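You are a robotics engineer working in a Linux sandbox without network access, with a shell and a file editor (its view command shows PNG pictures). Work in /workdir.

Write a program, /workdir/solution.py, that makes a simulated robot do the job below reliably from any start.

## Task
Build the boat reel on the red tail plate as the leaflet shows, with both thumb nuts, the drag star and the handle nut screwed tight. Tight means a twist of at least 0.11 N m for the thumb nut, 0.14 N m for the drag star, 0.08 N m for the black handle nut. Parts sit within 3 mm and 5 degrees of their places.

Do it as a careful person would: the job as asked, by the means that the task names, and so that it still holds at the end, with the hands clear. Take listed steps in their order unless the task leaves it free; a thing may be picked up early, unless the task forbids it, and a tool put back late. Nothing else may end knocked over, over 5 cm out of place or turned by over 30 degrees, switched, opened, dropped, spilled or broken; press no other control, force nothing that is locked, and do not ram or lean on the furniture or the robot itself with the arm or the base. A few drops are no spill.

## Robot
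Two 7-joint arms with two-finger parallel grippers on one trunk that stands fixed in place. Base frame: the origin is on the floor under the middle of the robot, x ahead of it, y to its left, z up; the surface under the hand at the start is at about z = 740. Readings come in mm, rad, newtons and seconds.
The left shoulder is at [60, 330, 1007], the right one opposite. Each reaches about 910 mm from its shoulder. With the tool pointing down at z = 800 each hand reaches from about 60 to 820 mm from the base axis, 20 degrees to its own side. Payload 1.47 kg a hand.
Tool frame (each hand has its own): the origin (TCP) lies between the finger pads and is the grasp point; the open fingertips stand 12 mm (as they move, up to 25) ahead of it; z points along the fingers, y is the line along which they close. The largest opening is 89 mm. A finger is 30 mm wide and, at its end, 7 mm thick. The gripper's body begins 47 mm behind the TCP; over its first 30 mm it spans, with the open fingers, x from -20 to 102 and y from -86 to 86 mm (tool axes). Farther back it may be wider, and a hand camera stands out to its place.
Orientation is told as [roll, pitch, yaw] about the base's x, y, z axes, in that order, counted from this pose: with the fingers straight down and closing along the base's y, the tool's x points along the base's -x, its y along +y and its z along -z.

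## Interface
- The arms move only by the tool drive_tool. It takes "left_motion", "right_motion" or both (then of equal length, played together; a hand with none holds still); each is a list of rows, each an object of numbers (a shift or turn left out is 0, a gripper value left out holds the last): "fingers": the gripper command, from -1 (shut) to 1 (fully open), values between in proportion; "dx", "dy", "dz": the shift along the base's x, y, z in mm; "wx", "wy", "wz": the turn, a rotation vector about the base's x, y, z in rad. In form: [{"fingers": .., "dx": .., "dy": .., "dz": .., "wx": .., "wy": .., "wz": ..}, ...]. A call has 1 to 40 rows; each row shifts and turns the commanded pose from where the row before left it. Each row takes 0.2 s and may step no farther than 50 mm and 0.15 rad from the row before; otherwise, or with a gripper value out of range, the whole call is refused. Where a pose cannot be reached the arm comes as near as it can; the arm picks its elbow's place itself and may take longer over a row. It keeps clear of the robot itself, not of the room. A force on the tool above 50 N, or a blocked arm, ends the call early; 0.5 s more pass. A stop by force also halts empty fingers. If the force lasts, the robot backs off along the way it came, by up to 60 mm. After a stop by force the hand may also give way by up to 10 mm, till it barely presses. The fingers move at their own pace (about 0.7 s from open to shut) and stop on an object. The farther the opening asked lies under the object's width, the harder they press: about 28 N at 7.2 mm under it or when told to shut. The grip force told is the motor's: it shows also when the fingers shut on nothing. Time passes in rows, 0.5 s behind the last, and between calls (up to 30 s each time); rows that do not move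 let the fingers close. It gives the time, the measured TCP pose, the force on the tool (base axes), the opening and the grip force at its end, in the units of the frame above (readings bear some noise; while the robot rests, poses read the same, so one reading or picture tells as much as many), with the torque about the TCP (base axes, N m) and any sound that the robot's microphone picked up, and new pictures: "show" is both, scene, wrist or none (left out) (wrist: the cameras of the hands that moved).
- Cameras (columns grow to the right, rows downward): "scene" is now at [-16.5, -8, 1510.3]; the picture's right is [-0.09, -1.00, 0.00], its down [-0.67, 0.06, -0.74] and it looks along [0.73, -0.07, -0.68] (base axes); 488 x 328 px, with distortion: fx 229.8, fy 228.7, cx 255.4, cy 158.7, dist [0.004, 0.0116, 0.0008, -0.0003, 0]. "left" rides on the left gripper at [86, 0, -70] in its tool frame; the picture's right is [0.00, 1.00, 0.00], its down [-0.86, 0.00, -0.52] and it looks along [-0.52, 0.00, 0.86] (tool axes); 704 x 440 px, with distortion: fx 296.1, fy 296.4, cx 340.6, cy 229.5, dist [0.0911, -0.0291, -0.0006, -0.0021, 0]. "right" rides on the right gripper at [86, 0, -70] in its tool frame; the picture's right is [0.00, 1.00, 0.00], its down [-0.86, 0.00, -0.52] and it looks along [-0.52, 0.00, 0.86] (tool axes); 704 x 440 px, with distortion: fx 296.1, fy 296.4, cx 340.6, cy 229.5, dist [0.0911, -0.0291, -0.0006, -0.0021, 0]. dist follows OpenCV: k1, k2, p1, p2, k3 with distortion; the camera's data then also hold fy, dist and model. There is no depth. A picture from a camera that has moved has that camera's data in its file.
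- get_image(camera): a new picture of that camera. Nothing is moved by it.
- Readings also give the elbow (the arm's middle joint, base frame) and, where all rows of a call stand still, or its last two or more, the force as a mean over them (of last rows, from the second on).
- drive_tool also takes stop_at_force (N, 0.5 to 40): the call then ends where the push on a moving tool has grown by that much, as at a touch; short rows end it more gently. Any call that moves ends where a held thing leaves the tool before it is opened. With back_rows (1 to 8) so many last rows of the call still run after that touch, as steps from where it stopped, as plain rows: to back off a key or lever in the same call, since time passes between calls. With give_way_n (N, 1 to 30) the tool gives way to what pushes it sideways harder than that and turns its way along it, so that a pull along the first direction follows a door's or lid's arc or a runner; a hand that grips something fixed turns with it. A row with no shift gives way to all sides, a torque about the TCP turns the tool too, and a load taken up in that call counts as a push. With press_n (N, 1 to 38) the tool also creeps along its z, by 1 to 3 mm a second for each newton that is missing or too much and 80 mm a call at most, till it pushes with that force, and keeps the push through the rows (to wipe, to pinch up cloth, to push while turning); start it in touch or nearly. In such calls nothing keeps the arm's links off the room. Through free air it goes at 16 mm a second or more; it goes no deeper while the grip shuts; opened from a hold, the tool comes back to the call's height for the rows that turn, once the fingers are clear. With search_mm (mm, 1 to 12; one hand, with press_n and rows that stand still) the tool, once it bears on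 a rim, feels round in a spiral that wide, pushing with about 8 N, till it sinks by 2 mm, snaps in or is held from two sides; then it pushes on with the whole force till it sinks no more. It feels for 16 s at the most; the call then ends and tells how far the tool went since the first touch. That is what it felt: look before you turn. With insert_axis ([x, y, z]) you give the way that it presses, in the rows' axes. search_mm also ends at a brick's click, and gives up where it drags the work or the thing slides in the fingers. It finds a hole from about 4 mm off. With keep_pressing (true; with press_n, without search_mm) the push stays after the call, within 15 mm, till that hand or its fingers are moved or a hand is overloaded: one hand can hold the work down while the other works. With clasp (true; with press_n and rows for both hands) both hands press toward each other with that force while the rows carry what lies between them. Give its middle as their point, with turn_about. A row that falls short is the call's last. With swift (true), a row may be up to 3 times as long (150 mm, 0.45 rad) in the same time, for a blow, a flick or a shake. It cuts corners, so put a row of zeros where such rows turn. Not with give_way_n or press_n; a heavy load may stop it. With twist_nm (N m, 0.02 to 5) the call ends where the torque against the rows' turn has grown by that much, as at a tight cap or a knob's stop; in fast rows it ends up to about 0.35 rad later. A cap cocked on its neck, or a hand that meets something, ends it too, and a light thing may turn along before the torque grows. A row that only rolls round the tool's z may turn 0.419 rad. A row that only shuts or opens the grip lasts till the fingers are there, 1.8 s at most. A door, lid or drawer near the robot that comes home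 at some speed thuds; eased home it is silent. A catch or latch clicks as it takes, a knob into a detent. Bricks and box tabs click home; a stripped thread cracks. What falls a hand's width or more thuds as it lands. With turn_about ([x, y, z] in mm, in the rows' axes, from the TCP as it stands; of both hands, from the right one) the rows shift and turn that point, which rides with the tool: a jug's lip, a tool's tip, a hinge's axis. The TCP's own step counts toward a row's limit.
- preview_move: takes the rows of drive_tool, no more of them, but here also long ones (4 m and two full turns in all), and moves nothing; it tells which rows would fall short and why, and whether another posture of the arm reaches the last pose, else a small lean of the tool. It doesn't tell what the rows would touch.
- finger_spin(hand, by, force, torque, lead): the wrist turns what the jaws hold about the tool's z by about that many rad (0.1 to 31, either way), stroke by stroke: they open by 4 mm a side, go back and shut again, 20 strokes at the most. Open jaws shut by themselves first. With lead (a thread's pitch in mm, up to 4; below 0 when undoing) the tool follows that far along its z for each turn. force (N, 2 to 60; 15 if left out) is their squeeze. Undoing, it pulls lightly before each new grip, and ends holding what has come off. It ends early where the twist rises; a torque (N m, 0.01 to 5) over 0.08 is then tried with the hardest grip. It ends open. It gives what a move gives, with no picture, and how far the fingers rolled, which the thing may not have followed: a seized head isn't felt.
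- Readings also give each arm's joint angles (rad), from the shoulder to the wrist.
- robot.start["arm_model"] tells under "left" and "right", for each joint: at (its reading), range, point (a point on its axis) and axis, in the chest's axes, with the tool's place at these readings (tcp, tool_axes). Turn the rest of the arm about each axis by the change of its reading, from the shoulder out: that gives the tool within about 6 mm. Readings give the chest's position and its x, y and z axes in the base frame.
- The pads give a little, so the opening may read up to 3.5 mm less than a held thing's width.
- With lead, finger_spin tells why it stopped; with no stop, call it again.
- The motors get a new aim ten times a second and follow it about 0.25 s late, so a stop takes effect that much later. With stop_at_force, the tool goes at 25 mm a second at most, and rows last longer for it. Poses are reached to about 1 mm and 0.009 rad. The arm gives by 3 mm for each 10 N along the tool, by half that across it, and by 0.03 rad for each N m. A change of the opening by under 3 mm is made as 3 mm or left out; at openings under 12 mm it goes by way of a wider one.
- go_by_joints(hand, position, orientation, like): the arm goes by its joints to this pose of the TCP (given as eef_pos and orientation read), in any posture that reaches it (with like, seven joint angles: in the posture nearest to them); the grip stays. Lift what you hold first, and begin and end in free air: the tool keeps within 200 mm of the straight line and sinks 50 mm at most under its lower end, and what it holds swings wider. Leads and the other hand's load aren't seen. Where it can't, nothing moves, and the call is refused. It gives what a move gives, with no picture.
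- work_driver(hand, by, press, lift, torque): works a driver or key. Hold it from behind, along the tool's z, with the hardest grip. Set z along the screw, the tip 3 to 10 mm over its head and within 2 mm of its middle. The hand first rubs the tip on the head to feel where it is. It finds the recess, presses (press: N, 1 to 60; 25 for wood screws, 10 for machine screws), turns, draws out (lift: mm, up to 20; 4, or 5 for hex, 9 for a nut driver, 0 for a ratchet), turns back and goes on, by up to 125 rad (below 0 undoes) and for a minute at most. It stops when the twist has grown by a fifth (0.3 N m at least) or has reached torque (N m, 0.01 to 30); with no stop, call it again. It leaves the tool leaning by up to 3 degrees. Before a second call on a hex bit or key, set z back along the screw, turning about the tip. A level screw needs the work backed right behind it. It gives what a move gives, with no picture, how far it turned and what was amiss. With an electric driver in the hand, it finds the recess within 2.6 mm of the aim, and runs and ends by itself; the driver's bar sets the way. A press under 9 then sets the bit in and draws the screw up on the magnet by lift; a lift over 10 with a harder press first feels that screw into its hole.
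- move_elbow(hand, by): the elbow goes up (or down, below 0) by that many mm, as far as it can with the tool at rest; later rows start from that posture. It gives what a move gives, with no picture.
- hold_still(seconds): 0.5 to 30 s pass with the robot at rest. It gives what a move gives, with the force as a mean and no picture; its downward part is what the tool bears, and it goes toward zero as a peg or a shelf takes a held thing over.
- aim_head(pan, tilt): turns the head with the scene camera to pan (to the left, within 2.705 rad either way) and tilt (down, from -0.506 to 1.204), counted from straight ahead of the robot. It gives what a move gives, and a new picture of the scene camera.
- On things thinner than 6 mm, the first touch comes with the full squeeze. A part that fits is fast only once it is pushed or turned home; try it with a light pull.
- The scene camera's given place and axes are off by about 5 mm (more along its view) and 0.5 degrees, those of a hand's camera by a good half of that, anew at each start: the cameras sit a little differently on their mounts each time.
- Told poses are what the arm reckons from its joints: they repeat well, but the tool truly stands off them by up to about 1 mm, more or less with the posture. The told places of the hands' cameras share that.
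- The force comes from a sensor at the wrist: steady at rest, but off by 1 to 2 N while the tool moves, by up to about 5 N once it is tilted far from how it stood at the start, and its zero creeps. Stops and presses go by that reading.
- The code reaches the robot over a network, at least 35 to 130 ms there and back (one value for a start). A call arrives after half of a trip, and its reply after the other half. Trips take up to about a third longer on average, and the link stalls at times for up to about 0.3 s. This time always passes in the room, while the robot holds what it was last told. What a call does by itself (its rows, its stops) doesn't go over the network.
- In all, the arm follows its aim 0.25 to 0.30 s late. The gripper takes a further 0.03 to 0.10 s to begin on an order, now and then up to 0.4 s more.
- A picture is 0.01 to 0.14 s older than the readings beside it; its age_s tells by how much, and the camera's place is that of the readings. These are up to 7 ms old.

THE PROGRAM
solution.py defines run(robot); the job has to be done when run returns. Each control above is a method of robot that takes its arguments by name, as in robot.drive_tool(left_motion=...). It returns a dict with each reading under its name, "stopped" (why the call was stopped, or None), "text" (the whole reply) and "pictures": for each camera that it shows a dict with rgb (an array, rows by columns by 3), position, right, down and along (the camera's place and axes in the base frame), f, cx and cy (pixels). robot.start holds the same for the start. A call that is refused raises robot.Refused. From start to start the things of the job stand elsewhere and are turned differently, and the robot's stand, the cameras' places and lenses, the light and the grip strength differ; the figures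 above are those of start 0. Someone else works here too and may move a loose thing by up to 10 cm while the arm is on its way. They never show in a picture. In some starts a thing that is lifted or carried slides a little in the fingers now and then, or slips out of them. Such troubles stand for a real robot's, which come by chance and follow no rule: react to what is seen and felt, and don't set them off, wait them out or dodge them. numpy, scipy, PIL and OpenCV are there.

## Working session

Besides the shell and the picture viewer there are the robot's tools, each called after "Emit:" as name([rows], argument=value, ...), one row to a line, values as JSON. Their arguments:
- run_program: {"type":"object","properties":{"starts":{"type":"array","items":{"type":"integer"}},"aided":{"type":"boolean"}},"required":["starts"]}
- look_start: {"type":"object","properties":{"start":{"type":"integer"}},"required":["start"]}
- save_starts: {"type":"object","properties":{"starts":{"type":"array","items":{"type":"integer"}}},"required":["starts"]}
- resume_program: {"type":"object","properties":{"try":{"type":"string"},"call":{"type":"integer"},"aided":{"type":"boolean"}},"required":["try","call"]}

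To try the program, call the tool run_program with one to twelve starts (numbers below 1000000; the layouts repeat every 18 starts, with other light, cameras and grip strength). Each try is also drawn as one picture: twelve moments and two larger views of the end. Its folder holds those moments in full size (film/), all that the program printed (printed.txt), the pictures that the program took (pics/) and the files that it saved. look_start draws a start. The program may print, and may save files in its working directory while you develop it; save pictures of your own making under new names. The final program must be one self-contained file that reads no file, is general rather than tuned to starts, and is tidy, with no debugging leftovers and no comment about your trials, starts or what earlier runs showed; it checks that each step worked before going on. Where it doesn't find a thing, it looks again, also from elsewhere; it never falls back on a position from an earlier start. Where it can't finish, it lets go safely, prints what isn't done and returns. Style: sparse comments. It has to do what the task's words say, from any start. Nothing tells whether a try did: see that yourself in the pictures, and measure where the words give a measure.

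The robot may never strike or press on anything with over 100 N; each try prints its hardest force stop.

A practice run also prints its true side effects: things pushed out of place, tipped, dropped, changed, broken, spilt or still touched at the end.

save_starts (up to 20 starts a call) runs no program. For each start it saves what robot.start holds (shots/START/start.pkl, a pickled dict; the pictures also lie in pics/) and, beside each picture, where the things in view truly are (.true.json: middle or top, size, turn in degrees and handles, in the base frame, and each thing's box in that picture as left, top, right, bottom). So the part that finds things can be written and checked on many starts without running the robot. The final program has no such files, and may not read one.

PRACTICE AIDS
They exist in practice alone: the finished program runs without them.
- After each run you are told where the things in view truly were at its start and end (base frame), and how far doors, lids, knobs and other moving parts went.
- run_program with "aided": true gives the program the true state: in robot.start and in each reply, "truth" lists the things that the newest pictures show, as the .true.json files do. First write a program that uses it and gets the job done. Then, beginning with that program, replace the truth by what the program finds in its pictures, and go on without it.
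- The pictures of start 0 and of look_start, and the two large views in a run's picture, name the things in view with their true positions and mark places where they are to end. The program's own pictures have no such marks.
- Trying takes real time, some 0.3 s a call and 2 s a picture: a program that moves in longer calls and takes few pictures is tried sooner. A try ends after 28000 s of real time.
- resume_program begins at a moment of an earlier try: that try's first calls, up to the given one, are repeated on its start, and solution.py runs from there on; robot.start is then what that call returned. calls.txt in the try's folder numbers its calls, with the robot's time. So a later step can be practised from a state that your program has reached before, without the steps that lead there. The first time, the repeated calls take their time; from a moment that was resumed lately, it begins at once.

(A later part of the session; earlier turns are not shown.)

```bash
cd /workdir; cat src/h_job.py
```

```text
# ---------------------------------------------------------------- the job

FIRST_TURN = 1.6


class Job(Bench):
    def build(self):
        if not self.planks:
            self.survey()
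        for part in self.parts[len(self.built):]:
            self.fit(part)
        self.square_crank()

    def fit(self, part):
        """Puts a part in its place, however often it has to be found and taken anew."""
        shunned, height, parked = [], None, 0
        for _ in range(14):
            if height is None:
                self.find(part)
            plan, height = self.plan(part, shunned, parked), None
            if not plan:
                part.pose = None
            elif not self.pick(part, plan):
                shunned.append(plan.start @ plan.grasp)
            elif plan.parks:
                parked += 1
                self.set_down(plan.arm, plan.goal)
            else:
                shunned.append(plan.start @ plan.grasp)
                height = self.deliver(part, plan)
                if height is not None and (self.screw(part, height) if part.thread else abs(height) < 2):
                    return self.built.append(part)
                if part.thread and height is not None:
                    part.pose = height = None
        raise Stuck(f"the {part.name} won't go into its place")

    def deliver(self, part, plan):
        """Takes a held part to its rods. Returns how far over its seat it is left there; None if it is elsewhere."""
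        arm, seat = plan.arm, self.tail @ part.seat
        if self.insert(arm, inv(self.tail) @ plan.goal):
            if part.thread:
                self.let_go_of_nut(arm)
                return part.thread.travel
            self.release(arm)
            return self.height_on_rod(part, (part.pose - seat)[2, 3])
        self.put_aside(arm)
        return self.height_on_rod(part, part.rise - 8) if norm((part.pose - seat)[:2, 3]) < 10 else None

    # ------------------------------------------------------------ picking and placing

    def plan(self, part, shunned, parked):
        """The best way straight to the part's seat or, if that is much worse, to a spot where it stands better."""
        room, seat, spot = self.room(part), self.tail @ part.seat, self.free_spot(part)
        steepest = 25 if part.thread else 60
        direct = plan_move(part, self.choice(), room, partial(to_seat, part, seat, room.near(seat[:3, 3], 330)),
                           np.radians(np.arange(-steepest, steepest + 1, 5)), shunned, 25)
        if direct and (direct.cost < 9 + 4 * parked or tilt_of(part.pose) < 0.1 and norm(part.pose[:3, 3] - spot) < 80):
            return direct
        staged = plan_move(part, self.choice(), room, partial(to_table, part, spot, room.near(spot, 330)),
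                           np.radians(np.arange(-180, 180, 6)), shunned, direct.cost - 7 if direct else 35)
        if staged:
            staged.parks = True
        return staged or direct

    def pick(self, part, plan):
        """Grasps and lifts the part. Returns whether it is held."""
        arm, opening = plan.arm, part.width + SPARE + 3
        if not self.go(arm, plan.start @ plan.grasp @ shift(z=-BACK), opening, look=True):
            return False
        blockers = self.blockers(part)
        start = refine(part.shape, plan.start, self.views, [1, 1, 0.1, 1e-4, 1e-4, 0.01 if part.spins else 1e-4],
                       blockers, (4, 3))
        share, count = edge_fit(part.shape, start, self.views, blockers)
        if share < 0.35 and count > 15:
            return False
        goal = start @ plan.grasp
        if self.slide(arm, goal @ shift(z=-22), 5, 5):
            arm.trim()
            self.slide(arm, goal, 2.5, 4)
        error = (inv(arm.tool) @ goal)[:3, 3]
        if norm(error) < 3:
            self.fingers(arm, 0)
            if abs(arm.opening - part.width) < 3.5:
                arm.held, arm.grip, part.pose = part, shift(error[0], 0, error[2]) @ inv(plan.grasp), None
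                self.slide(arm, shift(z=35) @ arm.aim, 5)
                return self.holding(arm)
            self.fingers(arm, max(opening, arm.opening + 6))
        self.slide(arm, goal @ shift(z=-BACK), 10)
        return False

    def holding(self, arm):
        """Whether the load is still there; if not, it is to be looked for under the hand."""
        part = arm.held
        if part and not part.fills(arm.opening):
            T = arm.tool @ arm.grip
            part.pose, arm.held = shift(z=TABLE + 15 - apply(T, part.shape.centre)[2]) @ T, None
            self.slide(arm, shift(z=30) @ arm.aim, 10, look=True)
        return arm.held is not None

    def release(self, arm):
        part, arm.held = arm.held, None
        part.pose = arm.tool @ arm.grip
        self.fingers(arm, part.width + SPARE)
        self.slide(arm, arm.aim @ shift(z=-BACK), 7, look=True)

    def set_down(self, arm, goal):
        if self.go(arm, shift(z=25) @ goal @ inv(arm.grip), look=True):
            self.refit_grip(arm)
            self.slide(arm, shift(z=25) @ goal @ inv(arm.grip), 5)
            self.slide(arm, shift(z=-1) @ goal @ inv(arm.grip), 2, 3)
            if self.holding(arm):
                self.release(arm)
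        elif self.holding(arm):
            self.slide(arm, shift(z=TABLE - arm.aim[2, 3]) @ arm.aim, 4, 3)
            self.release(arm)

    def put_aside(self, arm):
        if self.holding(arm):
            part, spot = arm.held, self.free_spot(arm.held)
            goal = to_table(part, spot, self.room(), arm, arm.tool @ arm.grip, inv(arm.grip))[1]
            self.set_down(arm, shift(*spot) if goal is None else goal)

    def refit_grip(self, arm, trust=0.25):
        """Sees how the load sits in the fingers; that it slid or tipped there must fit better by trust."""
        part, T = arm.held, arm.tool @ arm.grip
        closing, spin = arm.grip[1, :3], 0.003 if part.spins else 1e-4
        frame = T @ shift(*part.grip[:2], np.mean(part.grip[2:])) @ turn(z=np.arctan2(-closing[0], closing[1]))
        best = refine(part.shape, T, self.views, [0.6, 0.3, 0.05, 1e-4, 1e-4, spin], frame=frame)
        bar = edge_fit(part.shape, best, self.views)[0] + trust
        for slid, tipped in itertools.product((0, 3, 6), (0, -0.12, 0.12)) if bar < 0.85 else ():
            start = frame @ shift(z=-slid) @ turn(y=tipped) @ inv(frame) @ T
            P = refine(part.shape, start, self.views, [1.5, 0.3, 0.7, 0.004, 0.06, 5 * spin], frame=frame)
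            bar, best = max((bar, best), (edge_fit(part.shape, P, self.views)[0], P), key=lambda option: option[0])
        arm.grip = inv(arm.tool) @ best

    # ------------------------------------------------------------ seating

    def insert(self, arm, local):
        """Slides the load down its rods to this pose in the tail's frame, feeling round wherever it sticks."""
        part = arm.held
        tip, end = part.tip - local[2, 3], part.thread.travel if part.thread else 0

        def tool(height, nudge, yaw=0):
            return shift(*nudge, height) @ self.tail @ local @ about((*part.grip[:2], 0), turn(z=yaw)) @ inv(arm.grip)

        if not self.go(arm, tool(tip + 8, (0, 0)), look=True):
            return False
        height, lowest, misses = tip + 4, tip, 0
        while misses < 20 and self.holding(arm):
            on_rod = lowest < tip
            if not on_rod and misses in (0, 10):
                self.refit_grip(arm, 0.05 if misses else 0.25)
                self.refit_reel(self.views, [(part.shape, arm.tool @ arm.grip)])
                middle, k = np.zeros(2), 0
            nudge = middle + (0.55 if on_rod else 0.9) * np.sqrt(k) * np.array([np.cos(2.4 * k), np.sin(2.4 * k)])
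            yaw = 0.022 * (0, 1, -1, 0, 2, -2)[misses % 6] * (part.shape is COVER)
            self.slide(arm, tool(height, nudge, yaw), 3)
            if not on_rod:
                arm.trim()
                self.slide(arm, tool(height - 1, nudge, yaw), 3)
                free = arm.force
            self.slide(arm, tool(end - 2.5, nudge, yaw), 1.2, min(4 + misses, 8) if on_rod else 3.5)
            height = (inv(self.tail @ local) @ arm.tool @ arm.grip)[2, 3]
            if height > tip + 2.5:
                arm.grip, height = inv(arm.tool) @ shift(z=tip - height) @ arm.tool @ arm.grip, tip
            may_drop = misses > 7 and height < tip - 8 and part.spins != 1
            if height < end + (2.8 if part.thread else 3.5) or may_drop:
                if not part.thread or self.bites(arm, free, height < tip - 6):
                    return self.holding(arm)
            elif height < lowest - 2.5:
                lowest, middle, misses, k = height, nudge, 0, 0
            if not self.holding(arm):
                break
            height, misses, k = height + (2.5 if lowest < tip else 4), misses + 1, k + 1
            self.slide(arm, tool(height, nudge, yaw), 2, look=misses == 10)
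            push = (arm.force - free)[:2]
            if lowest < tip and norm(push) > 1.5:
                middle, k = nudge + unit(push) * min(0.35 * norm(push), 1.1), 0
        if arm.held:
            self.slide(arm, shift(z=tip + 15 - height) @ arm.aim, 4)
        return False

    def caught(self, arm, free):
        """Whether a rod holds the load against a light push to either side."""
        rest, pushes = shift(z=0.3 * (arm.force - free)[2]) @ arm.aim, []
        for side in (-1, 1):
            self.slide(arm, shift(0, 2.5 * side, 0.7) @ rest, 1.3)
            pushes.append(side * (free - arm.force)[1])
        self.slide(arm, rest, 1.3)
        self.pushes = pushes
        return min(pushes) > 1.2

    def bites(self, arm, free, on_rod):
        """Starts a nut on its thread, and tries it with a light pull."""
        on_rod = on_rod or self.caught(arm, free)
        axis = (arm.tool @ arm.grip)[:3, 3]
        self.stroke(arm, axis, FIRST_TURN, 0.13, 1)
        if on_rod:
            return True
        self.slide(arm, shift(z=2 + 0.3 * (arm.force - free)[2]) @ arm.aim, 1)
        if arm.force[2] < free[2] - 1.2:
            return self.slide(arm, shift(z=-2) @ arm.aim, 1)
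        self.stroke(arm, axis, -FIRST_TURN, 0.13)
        return False

    def height_on_rod(self, part, highest):
        """How far over its seat the pictures show a part; None if they don't show it on its rods."""
        views, blockers = list(self.views), self.blockers(part)
        seat = self.tail @ part.seat
        seat = seat @ turn(z=yaw_of(inv(seat) @ part.pose) * (part.spins != 1))
        for _ in range(3):
            options = []
            for height in np.arange(0, max(highest, 0) + 4, 3):
                T = refine(part.shape, shift(z=height) @ seat, views, [0.4, 0.4, 1, 0.01, 0.01, 0.01], blockers, (3,))
                options.append((edge_fit(part.shape, T, views, blockers)[0] + 0.1 * (height == 0), T))
            share, T = max(options, key=lambda option: option[0])
            height = (inv(seat) @ T)[2, 3]
            if share > 0.55 and (abs(height) < 2 or len(views) > 2):
                part.pose = shift(z=height * (abs(height) >= 2)) @ seat
                return height
            self.view(apply(seat, part.shape.centre), 150, views, but=part)
        part.pose = None
        self.update(views)
        return None

    # ------------------------------------------------------------ screwing

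    def stroke(self, arm, axis, angle, step, sink=0, **options):
        """Turns the hand clockwise about an upright axis. Returns the angle that it went."""
        start, before, count = arm.aim, arm.tool, int(abs(angle) / step) + 1
        path = [shift(z=-sink * u) @ about(axis, turn(z=-angle * u)) @ start for u in np.arange(1, count + 1) / count]
        self.drive({arm: path + path[-1:]}, swift=step > 0.14, **options)
        return angle / 2 + wrap(yaw_of(before @ inv(arm.tool)) - angle / 2)

    def let_go_of_nut(self, arm):
        part, arm.held = arm.held, None
        seat = self.tail @ part.seat
        part.pose = shift(z=part.thread.travel) @ seat @ turn(z=yaw_of(inv(seat) @ arm.tool @ arm.grip))
        self.fingers(arm, part.width + SPARE)
        self.slide(arm, shift(z=part.rise) @ arm.aim, 6)

    def screw(self, part, height):
        """Takes a nut that stands this high on its thread and screws it home. Returns whether it is tight."""
        seat = self.tail @ part.seat
        strokes = plan_strokes(part, seat, self.choice(), self.room(part).near(seat[:3, 3], 330))
        if not strokes:
            raise Stuck(f"there is no room to turn the {part.name}")
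        arm, grasp, first, last = strokes
        yaw = first - (first - yaw_of(inv(seat) @ part.pose)) % part.pace
        if not self.go(arm, shift(z=part.rise) @ seat @ turn(z=yaw) @ grasp, part.width + SPARE, look=True):
            raise Stuck(f"the {part.name} is out of reach")
        self.refit_reel(self.views, [(part.shape, part.pose)])
        tight = self.run_down(part, height, arm, grasp, yaw, first, last)
        self.slide(arm, shift(z=part.rise + 10) @ arm.aim, 6)
        return tight

    def run_down(self, part, height, arm, grasp, yaw, first, last):
        """Turns a nut, between these yaws at a stroke, till it bears the twist. Returns whether it does."""
        thread, seat = part.thread, self.tail @ part.seat
        lead = thread.pitch / (2 * pi)
        left, twist, slipped, stopped = height / lead - FIRST_TURN, thread.least + 0.01, 0, False

        def nut(yaw, left):
            return shift(z=max(left, 0) * lead) @ seat @ turn(z=yaw)

        self.slide(arm, nut(yaw, left) @ grasp, 2, 4)
        while left > -16 * pi:
            free = arm.force
            self.fingers(arm, 0)
            if not part.fills(arm.opening):
                self.fingers(arm, part.width + SPARE)
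                break
            seat[:2, 3] += np.clip(0.08 * (arm.force - free)[:2], -0.5, 0.5)
            angle, slow = yaw - last, stopped or left - (yaw - last) < 0.8 * pi
            angle = self.stroke(arm, seat[:3, 3], angle, 0.05 if slow else 0.28, np.clip(left, 0, angle) * lead,
                                twist_nm=twist if slow else 0.07)
            stopped, bound = bool(self.stopped), arm.force
            left, yaw = left - angle, yaw - angle
            self.fingers(arm, part.width + SPARE)
            seat[:2, 3] += np.clip(0.05 * (bound - arm.force)[:2], -0.5, 0.5)
            firm, final = stopped and slow and angle < 0.35, twist == thread.twist
            if firm and (final or slipped > 3):
                part.pose = self.tail @ part.seat @ turn(z=yaw)
                return True
            # Where the pads slip before the final twist, the nut only has to show again that it bears the least.
            slipped += angle * final
            twist = thread.twist if (firm or final) and slipped <= 3 else thread.least + 0.01
            back = (first - yaw) // part.pace * part.pace * (not stopped or yaw - last < 0.9)
            arm.trim()
            self.fly({arm: [nut(yaw + u * back, left) @ grasp for u in np.linspace(0, 1, int(back / 0.36) + 2)]})
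            yaw += back
        return False

    # ------------------------------------------------------------ ending

    def crank_yaw(self, crank):
        """How far the pictures show the crank turned from its place."""
        views = []
        for _ in range(2):
            self.view(apply(crank.pose, CRANK.centre), 160, views, but=crank)
        self.refit_reel(views)
        seat, blockers = self.tail @ crank.seat, self.blockers(crank)
        fits = [refine(CRANK, seat @ T, views, [0.4, 0.4, 0.5, 0.01, 0.03, 0.06], blockers, (5, 3), seat) for T in yaws(60)]
        yaw = yaw_of(inv(seat) @ max(fits, key=lambda T: edge_fit(CRANK, T, views, blockers)[0]))
        crank.pose = seat @ turn(z=yaw)
        return yaw

    def square_crank(self):
        """Where the handle nut has taken the crank along, turns it back by its knob and tightens the nut again."""
        crank, nut = self.parts[-2:]
        for _ in range(6):
            yaw = self.crank_yaw(crank)
            if abs(yaw) < 0.05:
                return
            seat, room = self.tail @ crank.seat, self.room(crank)
            aim = yaw - np.clip(yaw, -0.4, 0.4)
            tools = [seat @ turn(z=aim) @ shift(*KNOB, 45) @ T @ DOWN for T in yaws(2)]
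            _, arm, T = min(((extra + arm.strain(T) + way_cost(arm, T, room, Hand(17, 70)), arm, T)
                             for arm, extra in self.choice() for T in tools), key=lambda option: option[0])
            if self.go(arm, T @ shift(z=-35), 70) and self.slide(arm, T, 3, 4):
                self.fingers(arm, 17)
                self.fingers(arm, 40)
                crank.pose = seat @ turn(z=aim)
            self.slide(arm, shift(z=35) @ arm.aim, 7)
            if not self.screw(nut, 0):
                break
        raise Stuck("the crank won't stay square under a tight handle nut")

    def finish(self):
        for arm in self.arms:
            self.put_aside(arm)
        self.retire()


def run(robot):
    job = Job(robot)
    try:
        job.build()
        print("The reel is built.")
    except (Stuck, robot.Refused) as reason:
        print(f"Stopped: {reason}. Not fitted:", ", ".join(p.name for p in job.parts if p not in job.built) or "none")
    job.finish()
```

```bash
cd /workdir; cat src/e_arms.py src/f_plans.py
```

```text
# ---------------------------------------------------------------- the arms

DOWN = turn(y=pi)
EYE = np.array([86.0, 0.0, -70.0])


def tool_pose(place, lean, yaw):
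    return shift(*place) @ turn(*lean) @ turn(z=yaw) @ DOWN


def lean_and_yaw(T):
    axis = np.cross(-UP, T[:3, 2])
    lean = unit(axis) * np.arctan2(norm(axis), -T[2, 2])
    return lean, yaw_of(turn(*-lean) @ T @ DOWN)


def line(A, B, step, swing=0.1, winding=None):
    """Poses from just after A to B."""
    (lean_a, yaw_a), (lean_b, yaw_b) = lean_and_yaw(A), lean_and_yaw(B)
    yaw = wrap(yaw_b - yaw_a) if winding is None else winding
    count = int(max(norm(B[:3, 3] - A[:3, 3]) / step, (norm(lean_b - lean_a) + abs(yaw)) / swing)) + 1
    return [tool_pose(A[:3, 3] + u * (B - A)[:3, 3], lean_a + u * (lean_b - lean_a), yaw_a + u * yaw)
            for u in np.arange(1, count + 1) / count]


class Hand:
    """The room that a hand takes up between two openings, as boxes in its frame, mirrored in y."""

    def __init__(self, narrow, wide):
        a, b, tip = narrow / 2, wide / 2, tip_of(narrow)
        boxes = np.array([(-15, 15, a, b + 7, tip - 40, tip),
                          (-11, 11, a + 7, b + 13.5, tip - 42, tip - 6),
                          (-19, 19, a + 2, b + 26, tip - 58, tip - 39),
                          (-19, 19, min(a + 2, 10), min(b + 45, 86), -80, tip - 53),
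                          (-21, 21, 0, 45, -77, -47),
                          (-35, 35, 0, 52, -150, -77),
                          (-58, 0, 0, 19, -150, -76),
                          (0, 112, 0, 22, -130, -50),
                          (-55, 55, 0, 55, -300, -150)])
        spans = boxes.reshape(-1, 3, 2).transpose(1, 0, 2).astype(np.float32)
        self.middles, self.halves = spans.mean(2, keepdims=True), np.diff(spans) / 2
        self.corners = np.array([(x, s * y, z) for box in boxes for s in (-1, 1)
                                 for x, y, z in itertools.product(*box.reshape(3, 2))])

    def gap(self, points):
        """The least gap, up to 15 mm, to points given as rows of x, y and z."""
        x, y, z = points.astype(np.float32)
        y = abs(y)
        near = (y < 100) & (z < 40) & (abs(x - 27) < 100)
        outside = np.maximum(abs(np.array([x[near], y[near], z[near]])[:, None] - self.middles) - self.halves, 0)
        return np.sqrt(np.square(outside).sum(0).min(initial=225))


class Arm:
    def __init__(self, name, reply):
        self.name, self.side = name, 1 if name == "left" else -1
        self.shoulder = np.array([60, 330 * self.side, 1007])
        self.home = tool_pose((540, 460 * self.side, 980), np.zeros(3), pi)
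        self.camera = Camera(reply["pictures"][name])
        self.read(reply)
        self.aim, self.held, self.grip = self.tool, None, None

    def read(self, reply):
        axes = Rotation.from_euler("xyz", reply[self.name + "_orientation"]).as_matrix()
        self.tool = pose(reply[self.name + "_eef_pos"], axes) @ DOWN
        self.opening = reply[self.name + "_gripper_width"]
        self.force = np.array(reply[self.name + "_wrist_force"])
        self.joints = np.array(reply[self.name + "_joint angles"])

    def trim(self):
        """Corrects the aim by where the free hand stands."""
        error = twist_of(inv(self.aim) @ self.tool)
        self.aim = self.aim @ from_twist(error * (1 if norm(error[:3]) > 2 or norm(error[3:]) > 0.015 else 0.35))

    def wrist(self, T):
        """For poses of the tool: the wrist's middle, the forearm's direction and that from the wrist to the tool."""
        along = T[..., :3, 2]
        flange = T[..., :3, 3] - 247 * along
        forearm = unit(flange - self.shoulder)
        for _ in range(2):
            offset = unit(forearm - along * (forearm * along).sum(-1, keepdims=True))
            middle = flange - 76 * offset
            span = norm(middle - self.shoulder, axis=-1, keepdims=True)
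            straight = (middle - self.shoulder) / span
            cosine = np.clip((span ** 2 + 352 ** 2 - 297 ** 2) / (2 * 352 * span), -1, 1)
            forearm = straight * cosine - unit(UP - straight * straight[..., 2:]) * np.sqrt(1 - cosine ** 2)
        return middle, forearm, offset

    def posture(self, T):
        """For poses of the tool: how far the wrist is from the shoulder, its roll and its bend."""
        middle, forearm, offset = self.wrist(T)
        roll = np.arctan2((forearm * T[..., :3, 1]).sum(-1), (forearm * T[..., :3, 0]).sum(-1))
        outward = (offset * unit((middle - self.shoulder) * [1, 1, 0])).sum(-1)
        bend = np.arccos(np.clip((forearm * T[..., :3, 2]).sum(-1), -1, 1)) * (outward > 0.2)
        return norm(middle - self.shoulder, axis=-1), roll, bend

    def strain(self, T):
        """A cost for poses of the tool, endless where they are out of reach."""
        span, roll, bend = self.posture(T)
        cost = ramp(span, 590, 640) ** 2 + ramp(span, 330, 220) + (roll / 2.2) ** 4 + 2 * ramp(bend, 0.8, 0.45)
        return np.where((span < 641) & (span > 220) & (abs(roll) < 2.3) & (bend > 0.45), cost, np.inf)

    def winding(self, goal):
        """The turn about the vertical that leads to the goal without passing the wrist's stop."""
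        yaw = lean_and_yaw(goal)[1] - lean_and_yaw(self.aim)[1]
        roll = self.posture(goal)[1] - self.side * self.joints[6]
        return roll + wrap(yaw - roll)


class Rig:
    """The robot, with both arms' readings and aims kept up to date."""

    def __init__(self, robot):
        self.robot = robot
        self.arms = [Arm(name, robot.start) for name in ("left", "right")]
        self.stopped, self.views = None, []

    def take(self, reply):
        self.stopped = reply["stopped"]
        for arm in self.arms:
            arm.read(reply)
        self.views = [View(arm.camera, reply["pictures"][arm.name], arm.tool, arm.opening)
                      for arm in self.arms if arm.name in reply["pictures"]]

    def drive(self, paths, opening=None, look=False, **options):
        """Plays the arms' paths together. Returns whether they ran to their end."""
        length = max(map(len, paths.values()))
        for first in range(0, length, 40):
            last = min(first + 40, length)
            for arm, path in paths.items():
                rows = []
                for i in range(first, last):
                    T = path[min(i, len(path) - 1)]
                    step = np.r_[T[:3, 3] - arm.aim[:3, 3], turn_of(T @ inv(arm.aim))]
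                    rows.append(dict(zip(("dx", "dy", "dz", "wx", "wy", "wz"), step.round(6).tolist())))
                    arm.aim = T
                if opening is not None:
                    rows[0]["fingers"] = float(np.clip(opening / 44.4 - 1, -1, 1))
                options[arm.name + "_motion"] = rows
            self.take(self.robot.drive_tool(show="wrist" if look and last == length else "none", **options))
            if self.stopped:
                for arm in paths:
                    arm.aim = arm.tool
                return False
        return True

    def fly(self, paths, opening=None, look=False):
        """Plays paths through free air."""
        if not self.drive({arm: path + path[-1:] for arm, path in paths.items()}, opening, look, swift=True):
            return False
        for arm in paths:
            arm.trim()
        return True

    def slide(self, arm, goal, step, force=None, **options):
        """Goes straight to the goal, or till the tool meets this force."""
        if force:
            options["stop_at_force"] = force
        return self.drive({arm: line(arm.aim, goal, step)}, **options)

    def fingers(self, arm, opening):
        self.drive({arm: [arm.aim]}, opening)

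    def unwind(self, arm):
        """Brings an arm home in its usual posture."""
        try:
            self.take(self.robot.go_by_joints(hand=arm.name, position=arm.home[:3, 3].tolist(), orientation=[0, 0, pi],
                                              like=[-0.23, 0.2, 0, 1.8, 0, 1.2, -0.2]))
            arm.aim = arm.tool
        except self.robot.Refused:
            self.fly({arm: line(arm.aim, arm.home, 50, 0.3, arm.winding(arm.home))})

# ---------------------------------------------------------------- planning

BACK = 55.0     # how far a hand stands back along its fingers before a grasp and after a release
SPARE = 9.0     # how much wider than a part the fingers open


class Room:
    """What a hand must keep clear of: the table, the slabs on it and the points of all other things."""

    def __init__(self, slabs, things):
        self.heights = np.zeros((1600, 1300), np.uint8)
        for shape, T in slabs:
            outline = apply(T, shape.prisms[0].corners)[:, :2] + [0, 800]
            cv2.fillConvexPoly(self.heights, cv2.convexHull(np.rint(outline).astype(np.int32)), int(BOARD))
        cloud = np.concatenate([apply(T, shape.edges[:, 0]) for shape, T in slabs]
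                               + [apply(T, shape.cloud) for shape, T in things])
        self.cloud = cloud[np.argsort(cloud[:, 2])]

    def near(self, point, radius):
        room = copy.copy(self)
        room.cloud = self.cloud[norm(self.cloud[:, :2] - point[:2], axis=1) < radius]
        return room

    def above_ground(self, points):
        u, v = np.clip(points[..., 0], 0, 1299).astype(int), np.clip(points[..., 1] + 800, 0, 1599).astype(int)
        return (points[..., 2] - TABLE - self.heights[v, u]).min(-1)

    def gap(self, arm, T, hand):
        corners = apply(T, hand.corners)
        gap = self.above_ground(corners)
        points = self.cloud[np.searchsorted(self.cloud[:, 2], corners[:, 2].min() - 15):]
        if T[2, 2] > -0.9:
            wrist = arm.wrist(T)[0]
            gap = min(gap, wrist[2] - TABLE - 85, norm(points - wrist, axis=1).min(initial=99) - 70)
        return min(gap, hand.gap(T[:3, :3].T @ (points - T[:3, 3]).T)) if gap > 0 else gap

    def gap_to(self, shape, T):
        """The gap to the box round a carried shape."""
        corners = apply(T, shape.corners)
        points = apply(inv(T), self.cloud[np.searchsorted(self.cloud[:, 2], corners[:, 2].min() - 15):])
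        outside = np.maximum(abs(points - shape.centre) - np.ptp(shape.corners, axis=0) / 2, 0)
        return min(self.above_ground(corners), norm(outside, axis=1).min(initial=99))


def route(arm, goal, room, opening):
    """A clear path that rises, crosses and sinks to the goal; None if there is none."""
    hand, yaw = Hand(min(opening, arm.opening), max(opening, arm.opening)), arm.winding(goal)
    step, swing = (40, 0.2) if arm.held else (55, 0.3)

    def clear(poses, margin, load):
        span, _, bend = arm.posture(np.array(poses))
        return (span < 646).all() and (bend > 0.25).all() and all(
            room.gap(arm, T, hand) > margin and (not load or room.gap_to(load.shape, T @ arm.grip) > margin)
            for T in poses[::-1])

    def lowest(T):
        load = [apply(T @ arm.grip, arm.held.shape.corners)] if arm.held else []
        return np.concatenate([apply(T, hand.corners), *load])[:, 2].min()

    rises = (0, 15, 35, 60, 100, 150)
    for margin, low in ((12, norm((goal - arm.aim)[:2, 3]) > 20), (5, False)):
        for first, last, detour in sorted(itertools.product(rises, rises, (0, 70, 150)), key=sum):
            A, B = shift(z=first) @ arm.aim, shift(z=last) @ goal
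            middle = shift(x=-detour) @ line(A, B, 2, 0.02, yaw)[len(line(A, B, 2, 0.02, yaw)) // 2]
            half = yaw / 2 + wrap(lean_and_yaw(middle)[1] - lean_and_yaw(A)[1] - yaw / 2)
            legs = [(A, middle, half), (middle, B, yaw - half)] if detour else [(A, B, yaw)]
            if low and min(lowest(A), lowest(B)) < TABLE + 62:
                continue
            if (clear([A, B], margin, arm.held) and clear(line(B, goal, 15), 0.3, None)
                    and clear([T for P, Q, a in legs for T in line(P, Q, 15, 0.1, a)], margin, arm.held)):
                path = [T for P, Q, a in legs for T in line(P, Q, step, swing, a)]
                return ((line(arm.aim, A, step) + [A] if first else []) + path
                        + ([B] + line(B, goal, step) if last else []))
    return None


def viewpoint(arms, point, distance, room, things, eyes, rng):
    """An arm and a pose from which its camera sees the point well, and not from where these eyes did."""
    count = 3000
    axes = attitudes(count, 0.75, rng) @ DOWN[:3, :3]
    pitch, aside = rng.uniform(0.1, 0.7, count), rng.normal(size=count) * 0.2
    sight = unit(np.c_[-np.sin(pitch), aside, np.cos(pitch)])
    away = rng.uniform(distance, distance + 110, count)
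    tools = np.tile(np.eye(4), (count, 1, 1))
    tools[:, :3, :3] = axes
    tools[:, :3, 3] = point - np.einsum("nij,nj->ni", axes, EYE + sight * away[:, None])
    sight = np.einsum("nij,nj->ni", axes, sight)
    cost = (away - distance) / 50 + 2 * abs(aside) + 2 * abs(np.arccos(-sight[:, 2]) - 0.6) + 3 * (1 + axes[:, 2, 2])
    cost += sum(4 * ramp(norm(sight - unit(point - eye), axis=1), 0.9, 0) for eye in eyes)
    options = [(c, arm, i) for arm, extra in arms for i, c in enumerate(
        cost + extra + arm.strain(tools) + 0.15 * abs(arm.posture(tools)[1] - arm.side * arm.joints[6])) if c < np.inf]
    best, hand = (np.inf, None, None), Hand(89, 89)
    for cost, arm, i in sorted(options, key=lambda option: option[0])[:600]:
        if cost < best[0] and room.gap(arm, tools[i], hand) > 14:
            eye = apply(tools[i], EYE)
            rays = point + 8 * DIRECTIONS[::12] - eye
            for shape, T in things:
                cost += 4 * (shape.cast(T, eye, rays)[0] < (0.95 if PINE in shape.colours else 9)).mean()
            best = min(best, (cost, arm, tools[i]), key=lambda option: option[0])
    return best[1:]


def holds(part, pitches, slack=12):
    """The tool's poses about a part's grip line, with that line within slack of the pads' middle, and their costs."""
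    low, high = part.grip[2:]
    heights = np.arange(low - 12, high + 12, 1 if high - low < 15 else 2.5)
    pitch, aside, height = (a.ravel() for a in np.meshgrid(pitches, np.arange(-21, 22, 3), heights))
    z = np.linspace(low, high, 30) - height[:, None]
    sine, cosine = np.sin(pitch)[:, None], np.cos(pitch)[:, None]
    across, deep = -aside[:, None] * cosine - z * sine, -aside[:, None] * sine + z * cosine
    covered = (abs(across) <= slack) & (deep > 0.3) & (deep < 36)
    length, wanted = covered.mean(1) * (high - low), min(high - low, 14)
    middle = (across * covered).sum(1) / np.maximum(covered.sum(1), 1)
    shallow = ramp((deep * covered).max(1), 5, 1)
    cost = 5 * ramp(length, wanted, 0) ** 2 - 0.02 * length + (middle / 10) ** 2 + shallow
    good = length > 0.38 * wanted
    tools = np.tile(np.eye(4), (good.sum(), 1, 1))
    tools[:, :3, :3] = Rotation.from_rotvec(pitch[good, None] * [0, 1, 0]).as_matrix()
    tools[:, 0, 3], tools[:, 2, 3] = aside[good], height[good]
    return tools @ DOWN @ shift(z=-tip_of(part.width)), cost[good], pitch[good]


def tightness(gap):
    return 3 * ramp(gap, 3.5, 0) ** 2 if gap > 0.6 else np.inf


def way_cost(arm, T, room, hand, back=True):
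    """The cost of the hand's gaps in this pose and on the way back along its fingers."""
    cost = tightness(room.gap(arm, T, hand))
    for distance in (BACK / 2, BACK) * back:
        if cost < np.inf:
            cost = max(cost, tightness(room.gap(arm, T @ shift(z=-distance), hand)))
    return cost


class Plan:
    """The grasp is the tool's pose in the part's frame; the goal is the part's pose at its release."""

    def __init__(self, cost, arm, start, grasp, goal, parks):
        self.cost, self.arm, self.start, self.grasp, self.goal, self.parks = cost, arm, start, grasp, goal, parks


def yaws(count):
    return np.array([turn(z=2 * pi * k / count) for k in range(count)])


def to_seat(part, seat, room, arm, start, grasp, limit):
    """The cheapest way to seat a part that is held so: cost and goal."""
    hand, rise = Hand(part.width, part.width + SPARE), shift(z=part.rise)
    goals = seat[None] if part.spins == 1 else seat @ yaws(24)
    strokes = [turn(z=-a) for a in ((0, 0.8, 1.6) if part.thread else (0,))]
    tools = goals @ grasp
    strain = np.max([arm.strain(P) for P in (rise @ tools, tools @ shift(z=-BACK * (not part.thread)),
                                             *[goals @ S @ grasp for S in strokes])], axis=0)
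    drops = [d for d in (0, 3, 7, 12, 20, 28, 35) if d == 0 or not part.thread and d < rise[2, 3] - 20]
    best = limit, None
    for i, drop in sorted(itertools.product(range(len(goals)), drops), key=lambda o: strain[o[0]] + o[1] / 4):
        cost, goal = strain[i] + drop / 4, shift(z=drop) @ goals[i]
        if cost >= best[0] - 0.1:
            break
        for S in strokes:
            if cost < best[0]:
                cost += way_cost(arm, goal @ S @ grasp, room, hand, not part.thread) / len(strokes)
        if cost < best[0]:
            best = cost, goal
    return best


def to_table(part, spot, room, arm, start, grasp, limit=np.inf):
    """The cheapest way to set a part down that is held so, upright if it can be: cost and goal."""
    hand, shape = Hand(part.width, part.width + SPARE), part.shape
    pivot = apply(grasp, (0, 1, 0)) - grasp[:3, 3]
    rests = [(a / 20, a) for a in (0, 10, 20, 30) if a <= part.settles]
    if tilt_of(start) > 2.2:
        rests += [(5, 90), (6, 102), (7.5, 112)]
    elif tilt_of(start) > 1:
        rests += [(12, 90), (14, 78)]
    best = limit, None
    for (extra, angle), sign in itertools.product(rests, (1, -1)):
        T = turn(*sign * np.radians(angle) * pivot)
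        if (T @ grasp)[2, 2] > -0.45 or angle == 0 and sign < 0:
            continue
        T = shift(*-apply(T, shape.centre)[:2], -apply(T, shape.corners)[:, 2].min()) @ T
        drop = max(0, 1.5 - apply(T @ grasp, hand.corners)[:, 2].min())
        goals = shift(*spot[:2], TABLE + drop) @ yaws(16) @ T
        costs = extra + (drop / 3) ** 2 + arm.strain(goals @ grasp) + arm.strain(shift(z=60) @ goals @ grasp)
        for i in np.argsort(costs)[:5] if drop < 7 else ():
            if costs[i] < best[0] and way_cost(arm, goals[i] @ grasp, room, hand) < np.inf:
                best = costs[i], goals[i]
    return best


def plan_move(part, arms, room, destination, pitches, shunned, limit):
    """The cheapest grasp that suits both where the part lies and one of the destination's goals."""
    hand, options, known = Hand(part.width, part.width + SPARE + 3), [], {}
    local, hold_costs, pitch = holds(part, pitches)
    starts = [part.pose, part.pose @ part.flip] if part.flips and tilt_of(part.pose) > 1 else [part.pose]
    closings = np.arange(24) * pi / 12 if part.closing is None else part.closing
    for (arm, extra), start, closing in itertools.product(arms, starts, closings):
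        frame = part.grip_frame(closing)
        chosen = np.flatnonzero((start @ frame)[2, :3] @ local[:, :3, 2].T < -0.45)
        tools = start @ frame @ local[chosen]
        lean = np.arccos(-tools[:, 2, 2].clip(-1, 1))
        ground = room.above_ground(hand.corners[::2] @ tools[:, :3, :3].transpose(0, 2, 1) + tools[:, None, :3, 3])
        cost = hold_costs[chosen] + extra + 1.5 * lean + np.maximum(arm.strain(tools), arm.strain(tools @ shift(z=-BACK)))
        cost += np.where(np.isfinite(arm.strain(shift(z=35) @ tools)) & (ground > 0.6), 0, np.inf)
        cost += sum(2 * ramp(norm(tools[:, :3, 1] - T[:3, 1], axis=1), 0.6, 0) for T in shunned)
        options += [(c + 0.5 * min(abs(pitch[i]), 1), arm, start, frame, i, closing)
                    for c, i in zip(cost, chosen) if c < limit]
    around, best = room.near(part.pose[:3, 3], 300), None
    options.sort(key=lambda option: option[0])
    for cost, arm, start, frame, i, closing in options[:1500] + options[1500::1 + len(options) // 5000]:
        key = arm, i, id(start), closing * bool(part.spins)
        if cost >= limit:
            break
        if cost + known.get(key, (0,))[0] >= limit:
            continue
        grasp, left = frame @ local[i], limit - cost
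        own = apply(inv(grasp), part.shape.cloud)
        cost += tightness(hand.gap(own[(abs(own[:, 1]) > part.width / 2 + 1.2) | (own[:, 2] < -30)].T))
        if cost < limit:
            cost += way_cost(arm, start @ grasp, around, hand)
        if cost < limit:
            if key not in known:
                more, goal = destination(arm, start, grasp, left)
                known[key] = (np.inf, None) if goal is None else (more, goal @ grasp)
            if cost + known[key][0] < limit:
                limit = cost + known[key][0] - 0.15
                best = Plan(limit, arm, start, grasp, known[key][1] @ inv(grasp), False)
    return best


def plan_strokes(part, seat, arms, room):
    """How to turn a nut on its rod: the arm, the grasp, and the nut's yaws that a stroke runs from and to."""
    hand, turns = Hand(part.width, part.width + SPARE), yaws(48)
    local, costs, pitch = holds(part, np.radians(np.arange(-24, 25, 4)), 4)
    costs, best = costs + 4 * abs(pitch), (np.inf,)
    for i, (arm, extra) in itertools.product(np.argsort(costs), arms):
        if costs[i] + extra + 2.2 >= best[0]:
            continue
        tools = seat @ turns @ local[i]
        fine = np.isfinite(arm.strain(tools) + arm.strain(shift(z=9) @ tools))
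        gaps = np.zeros(48)
        for k in np.flatnonzero(fine) if fine.sum() > 7 else ():
            gaps[k] = room.gap(arm, tools[k], hand)
        for first in np.flatnonzero((gaps > 1.8) & (np.roll(gaps, 1) <= 1.8)):
            run = np.roll(gaps, -first)
            count = min(np.argmin(run > 1.8), 31)
            cost = costs[i] + extra + 45 / count + tightness(np.median(run[:count]))
            if count > 7 and cost < best[0]:
                best = cost, arm, local[i], (first + count - 1) * pi / 24, first * pi / 24
    return best[1:]
```

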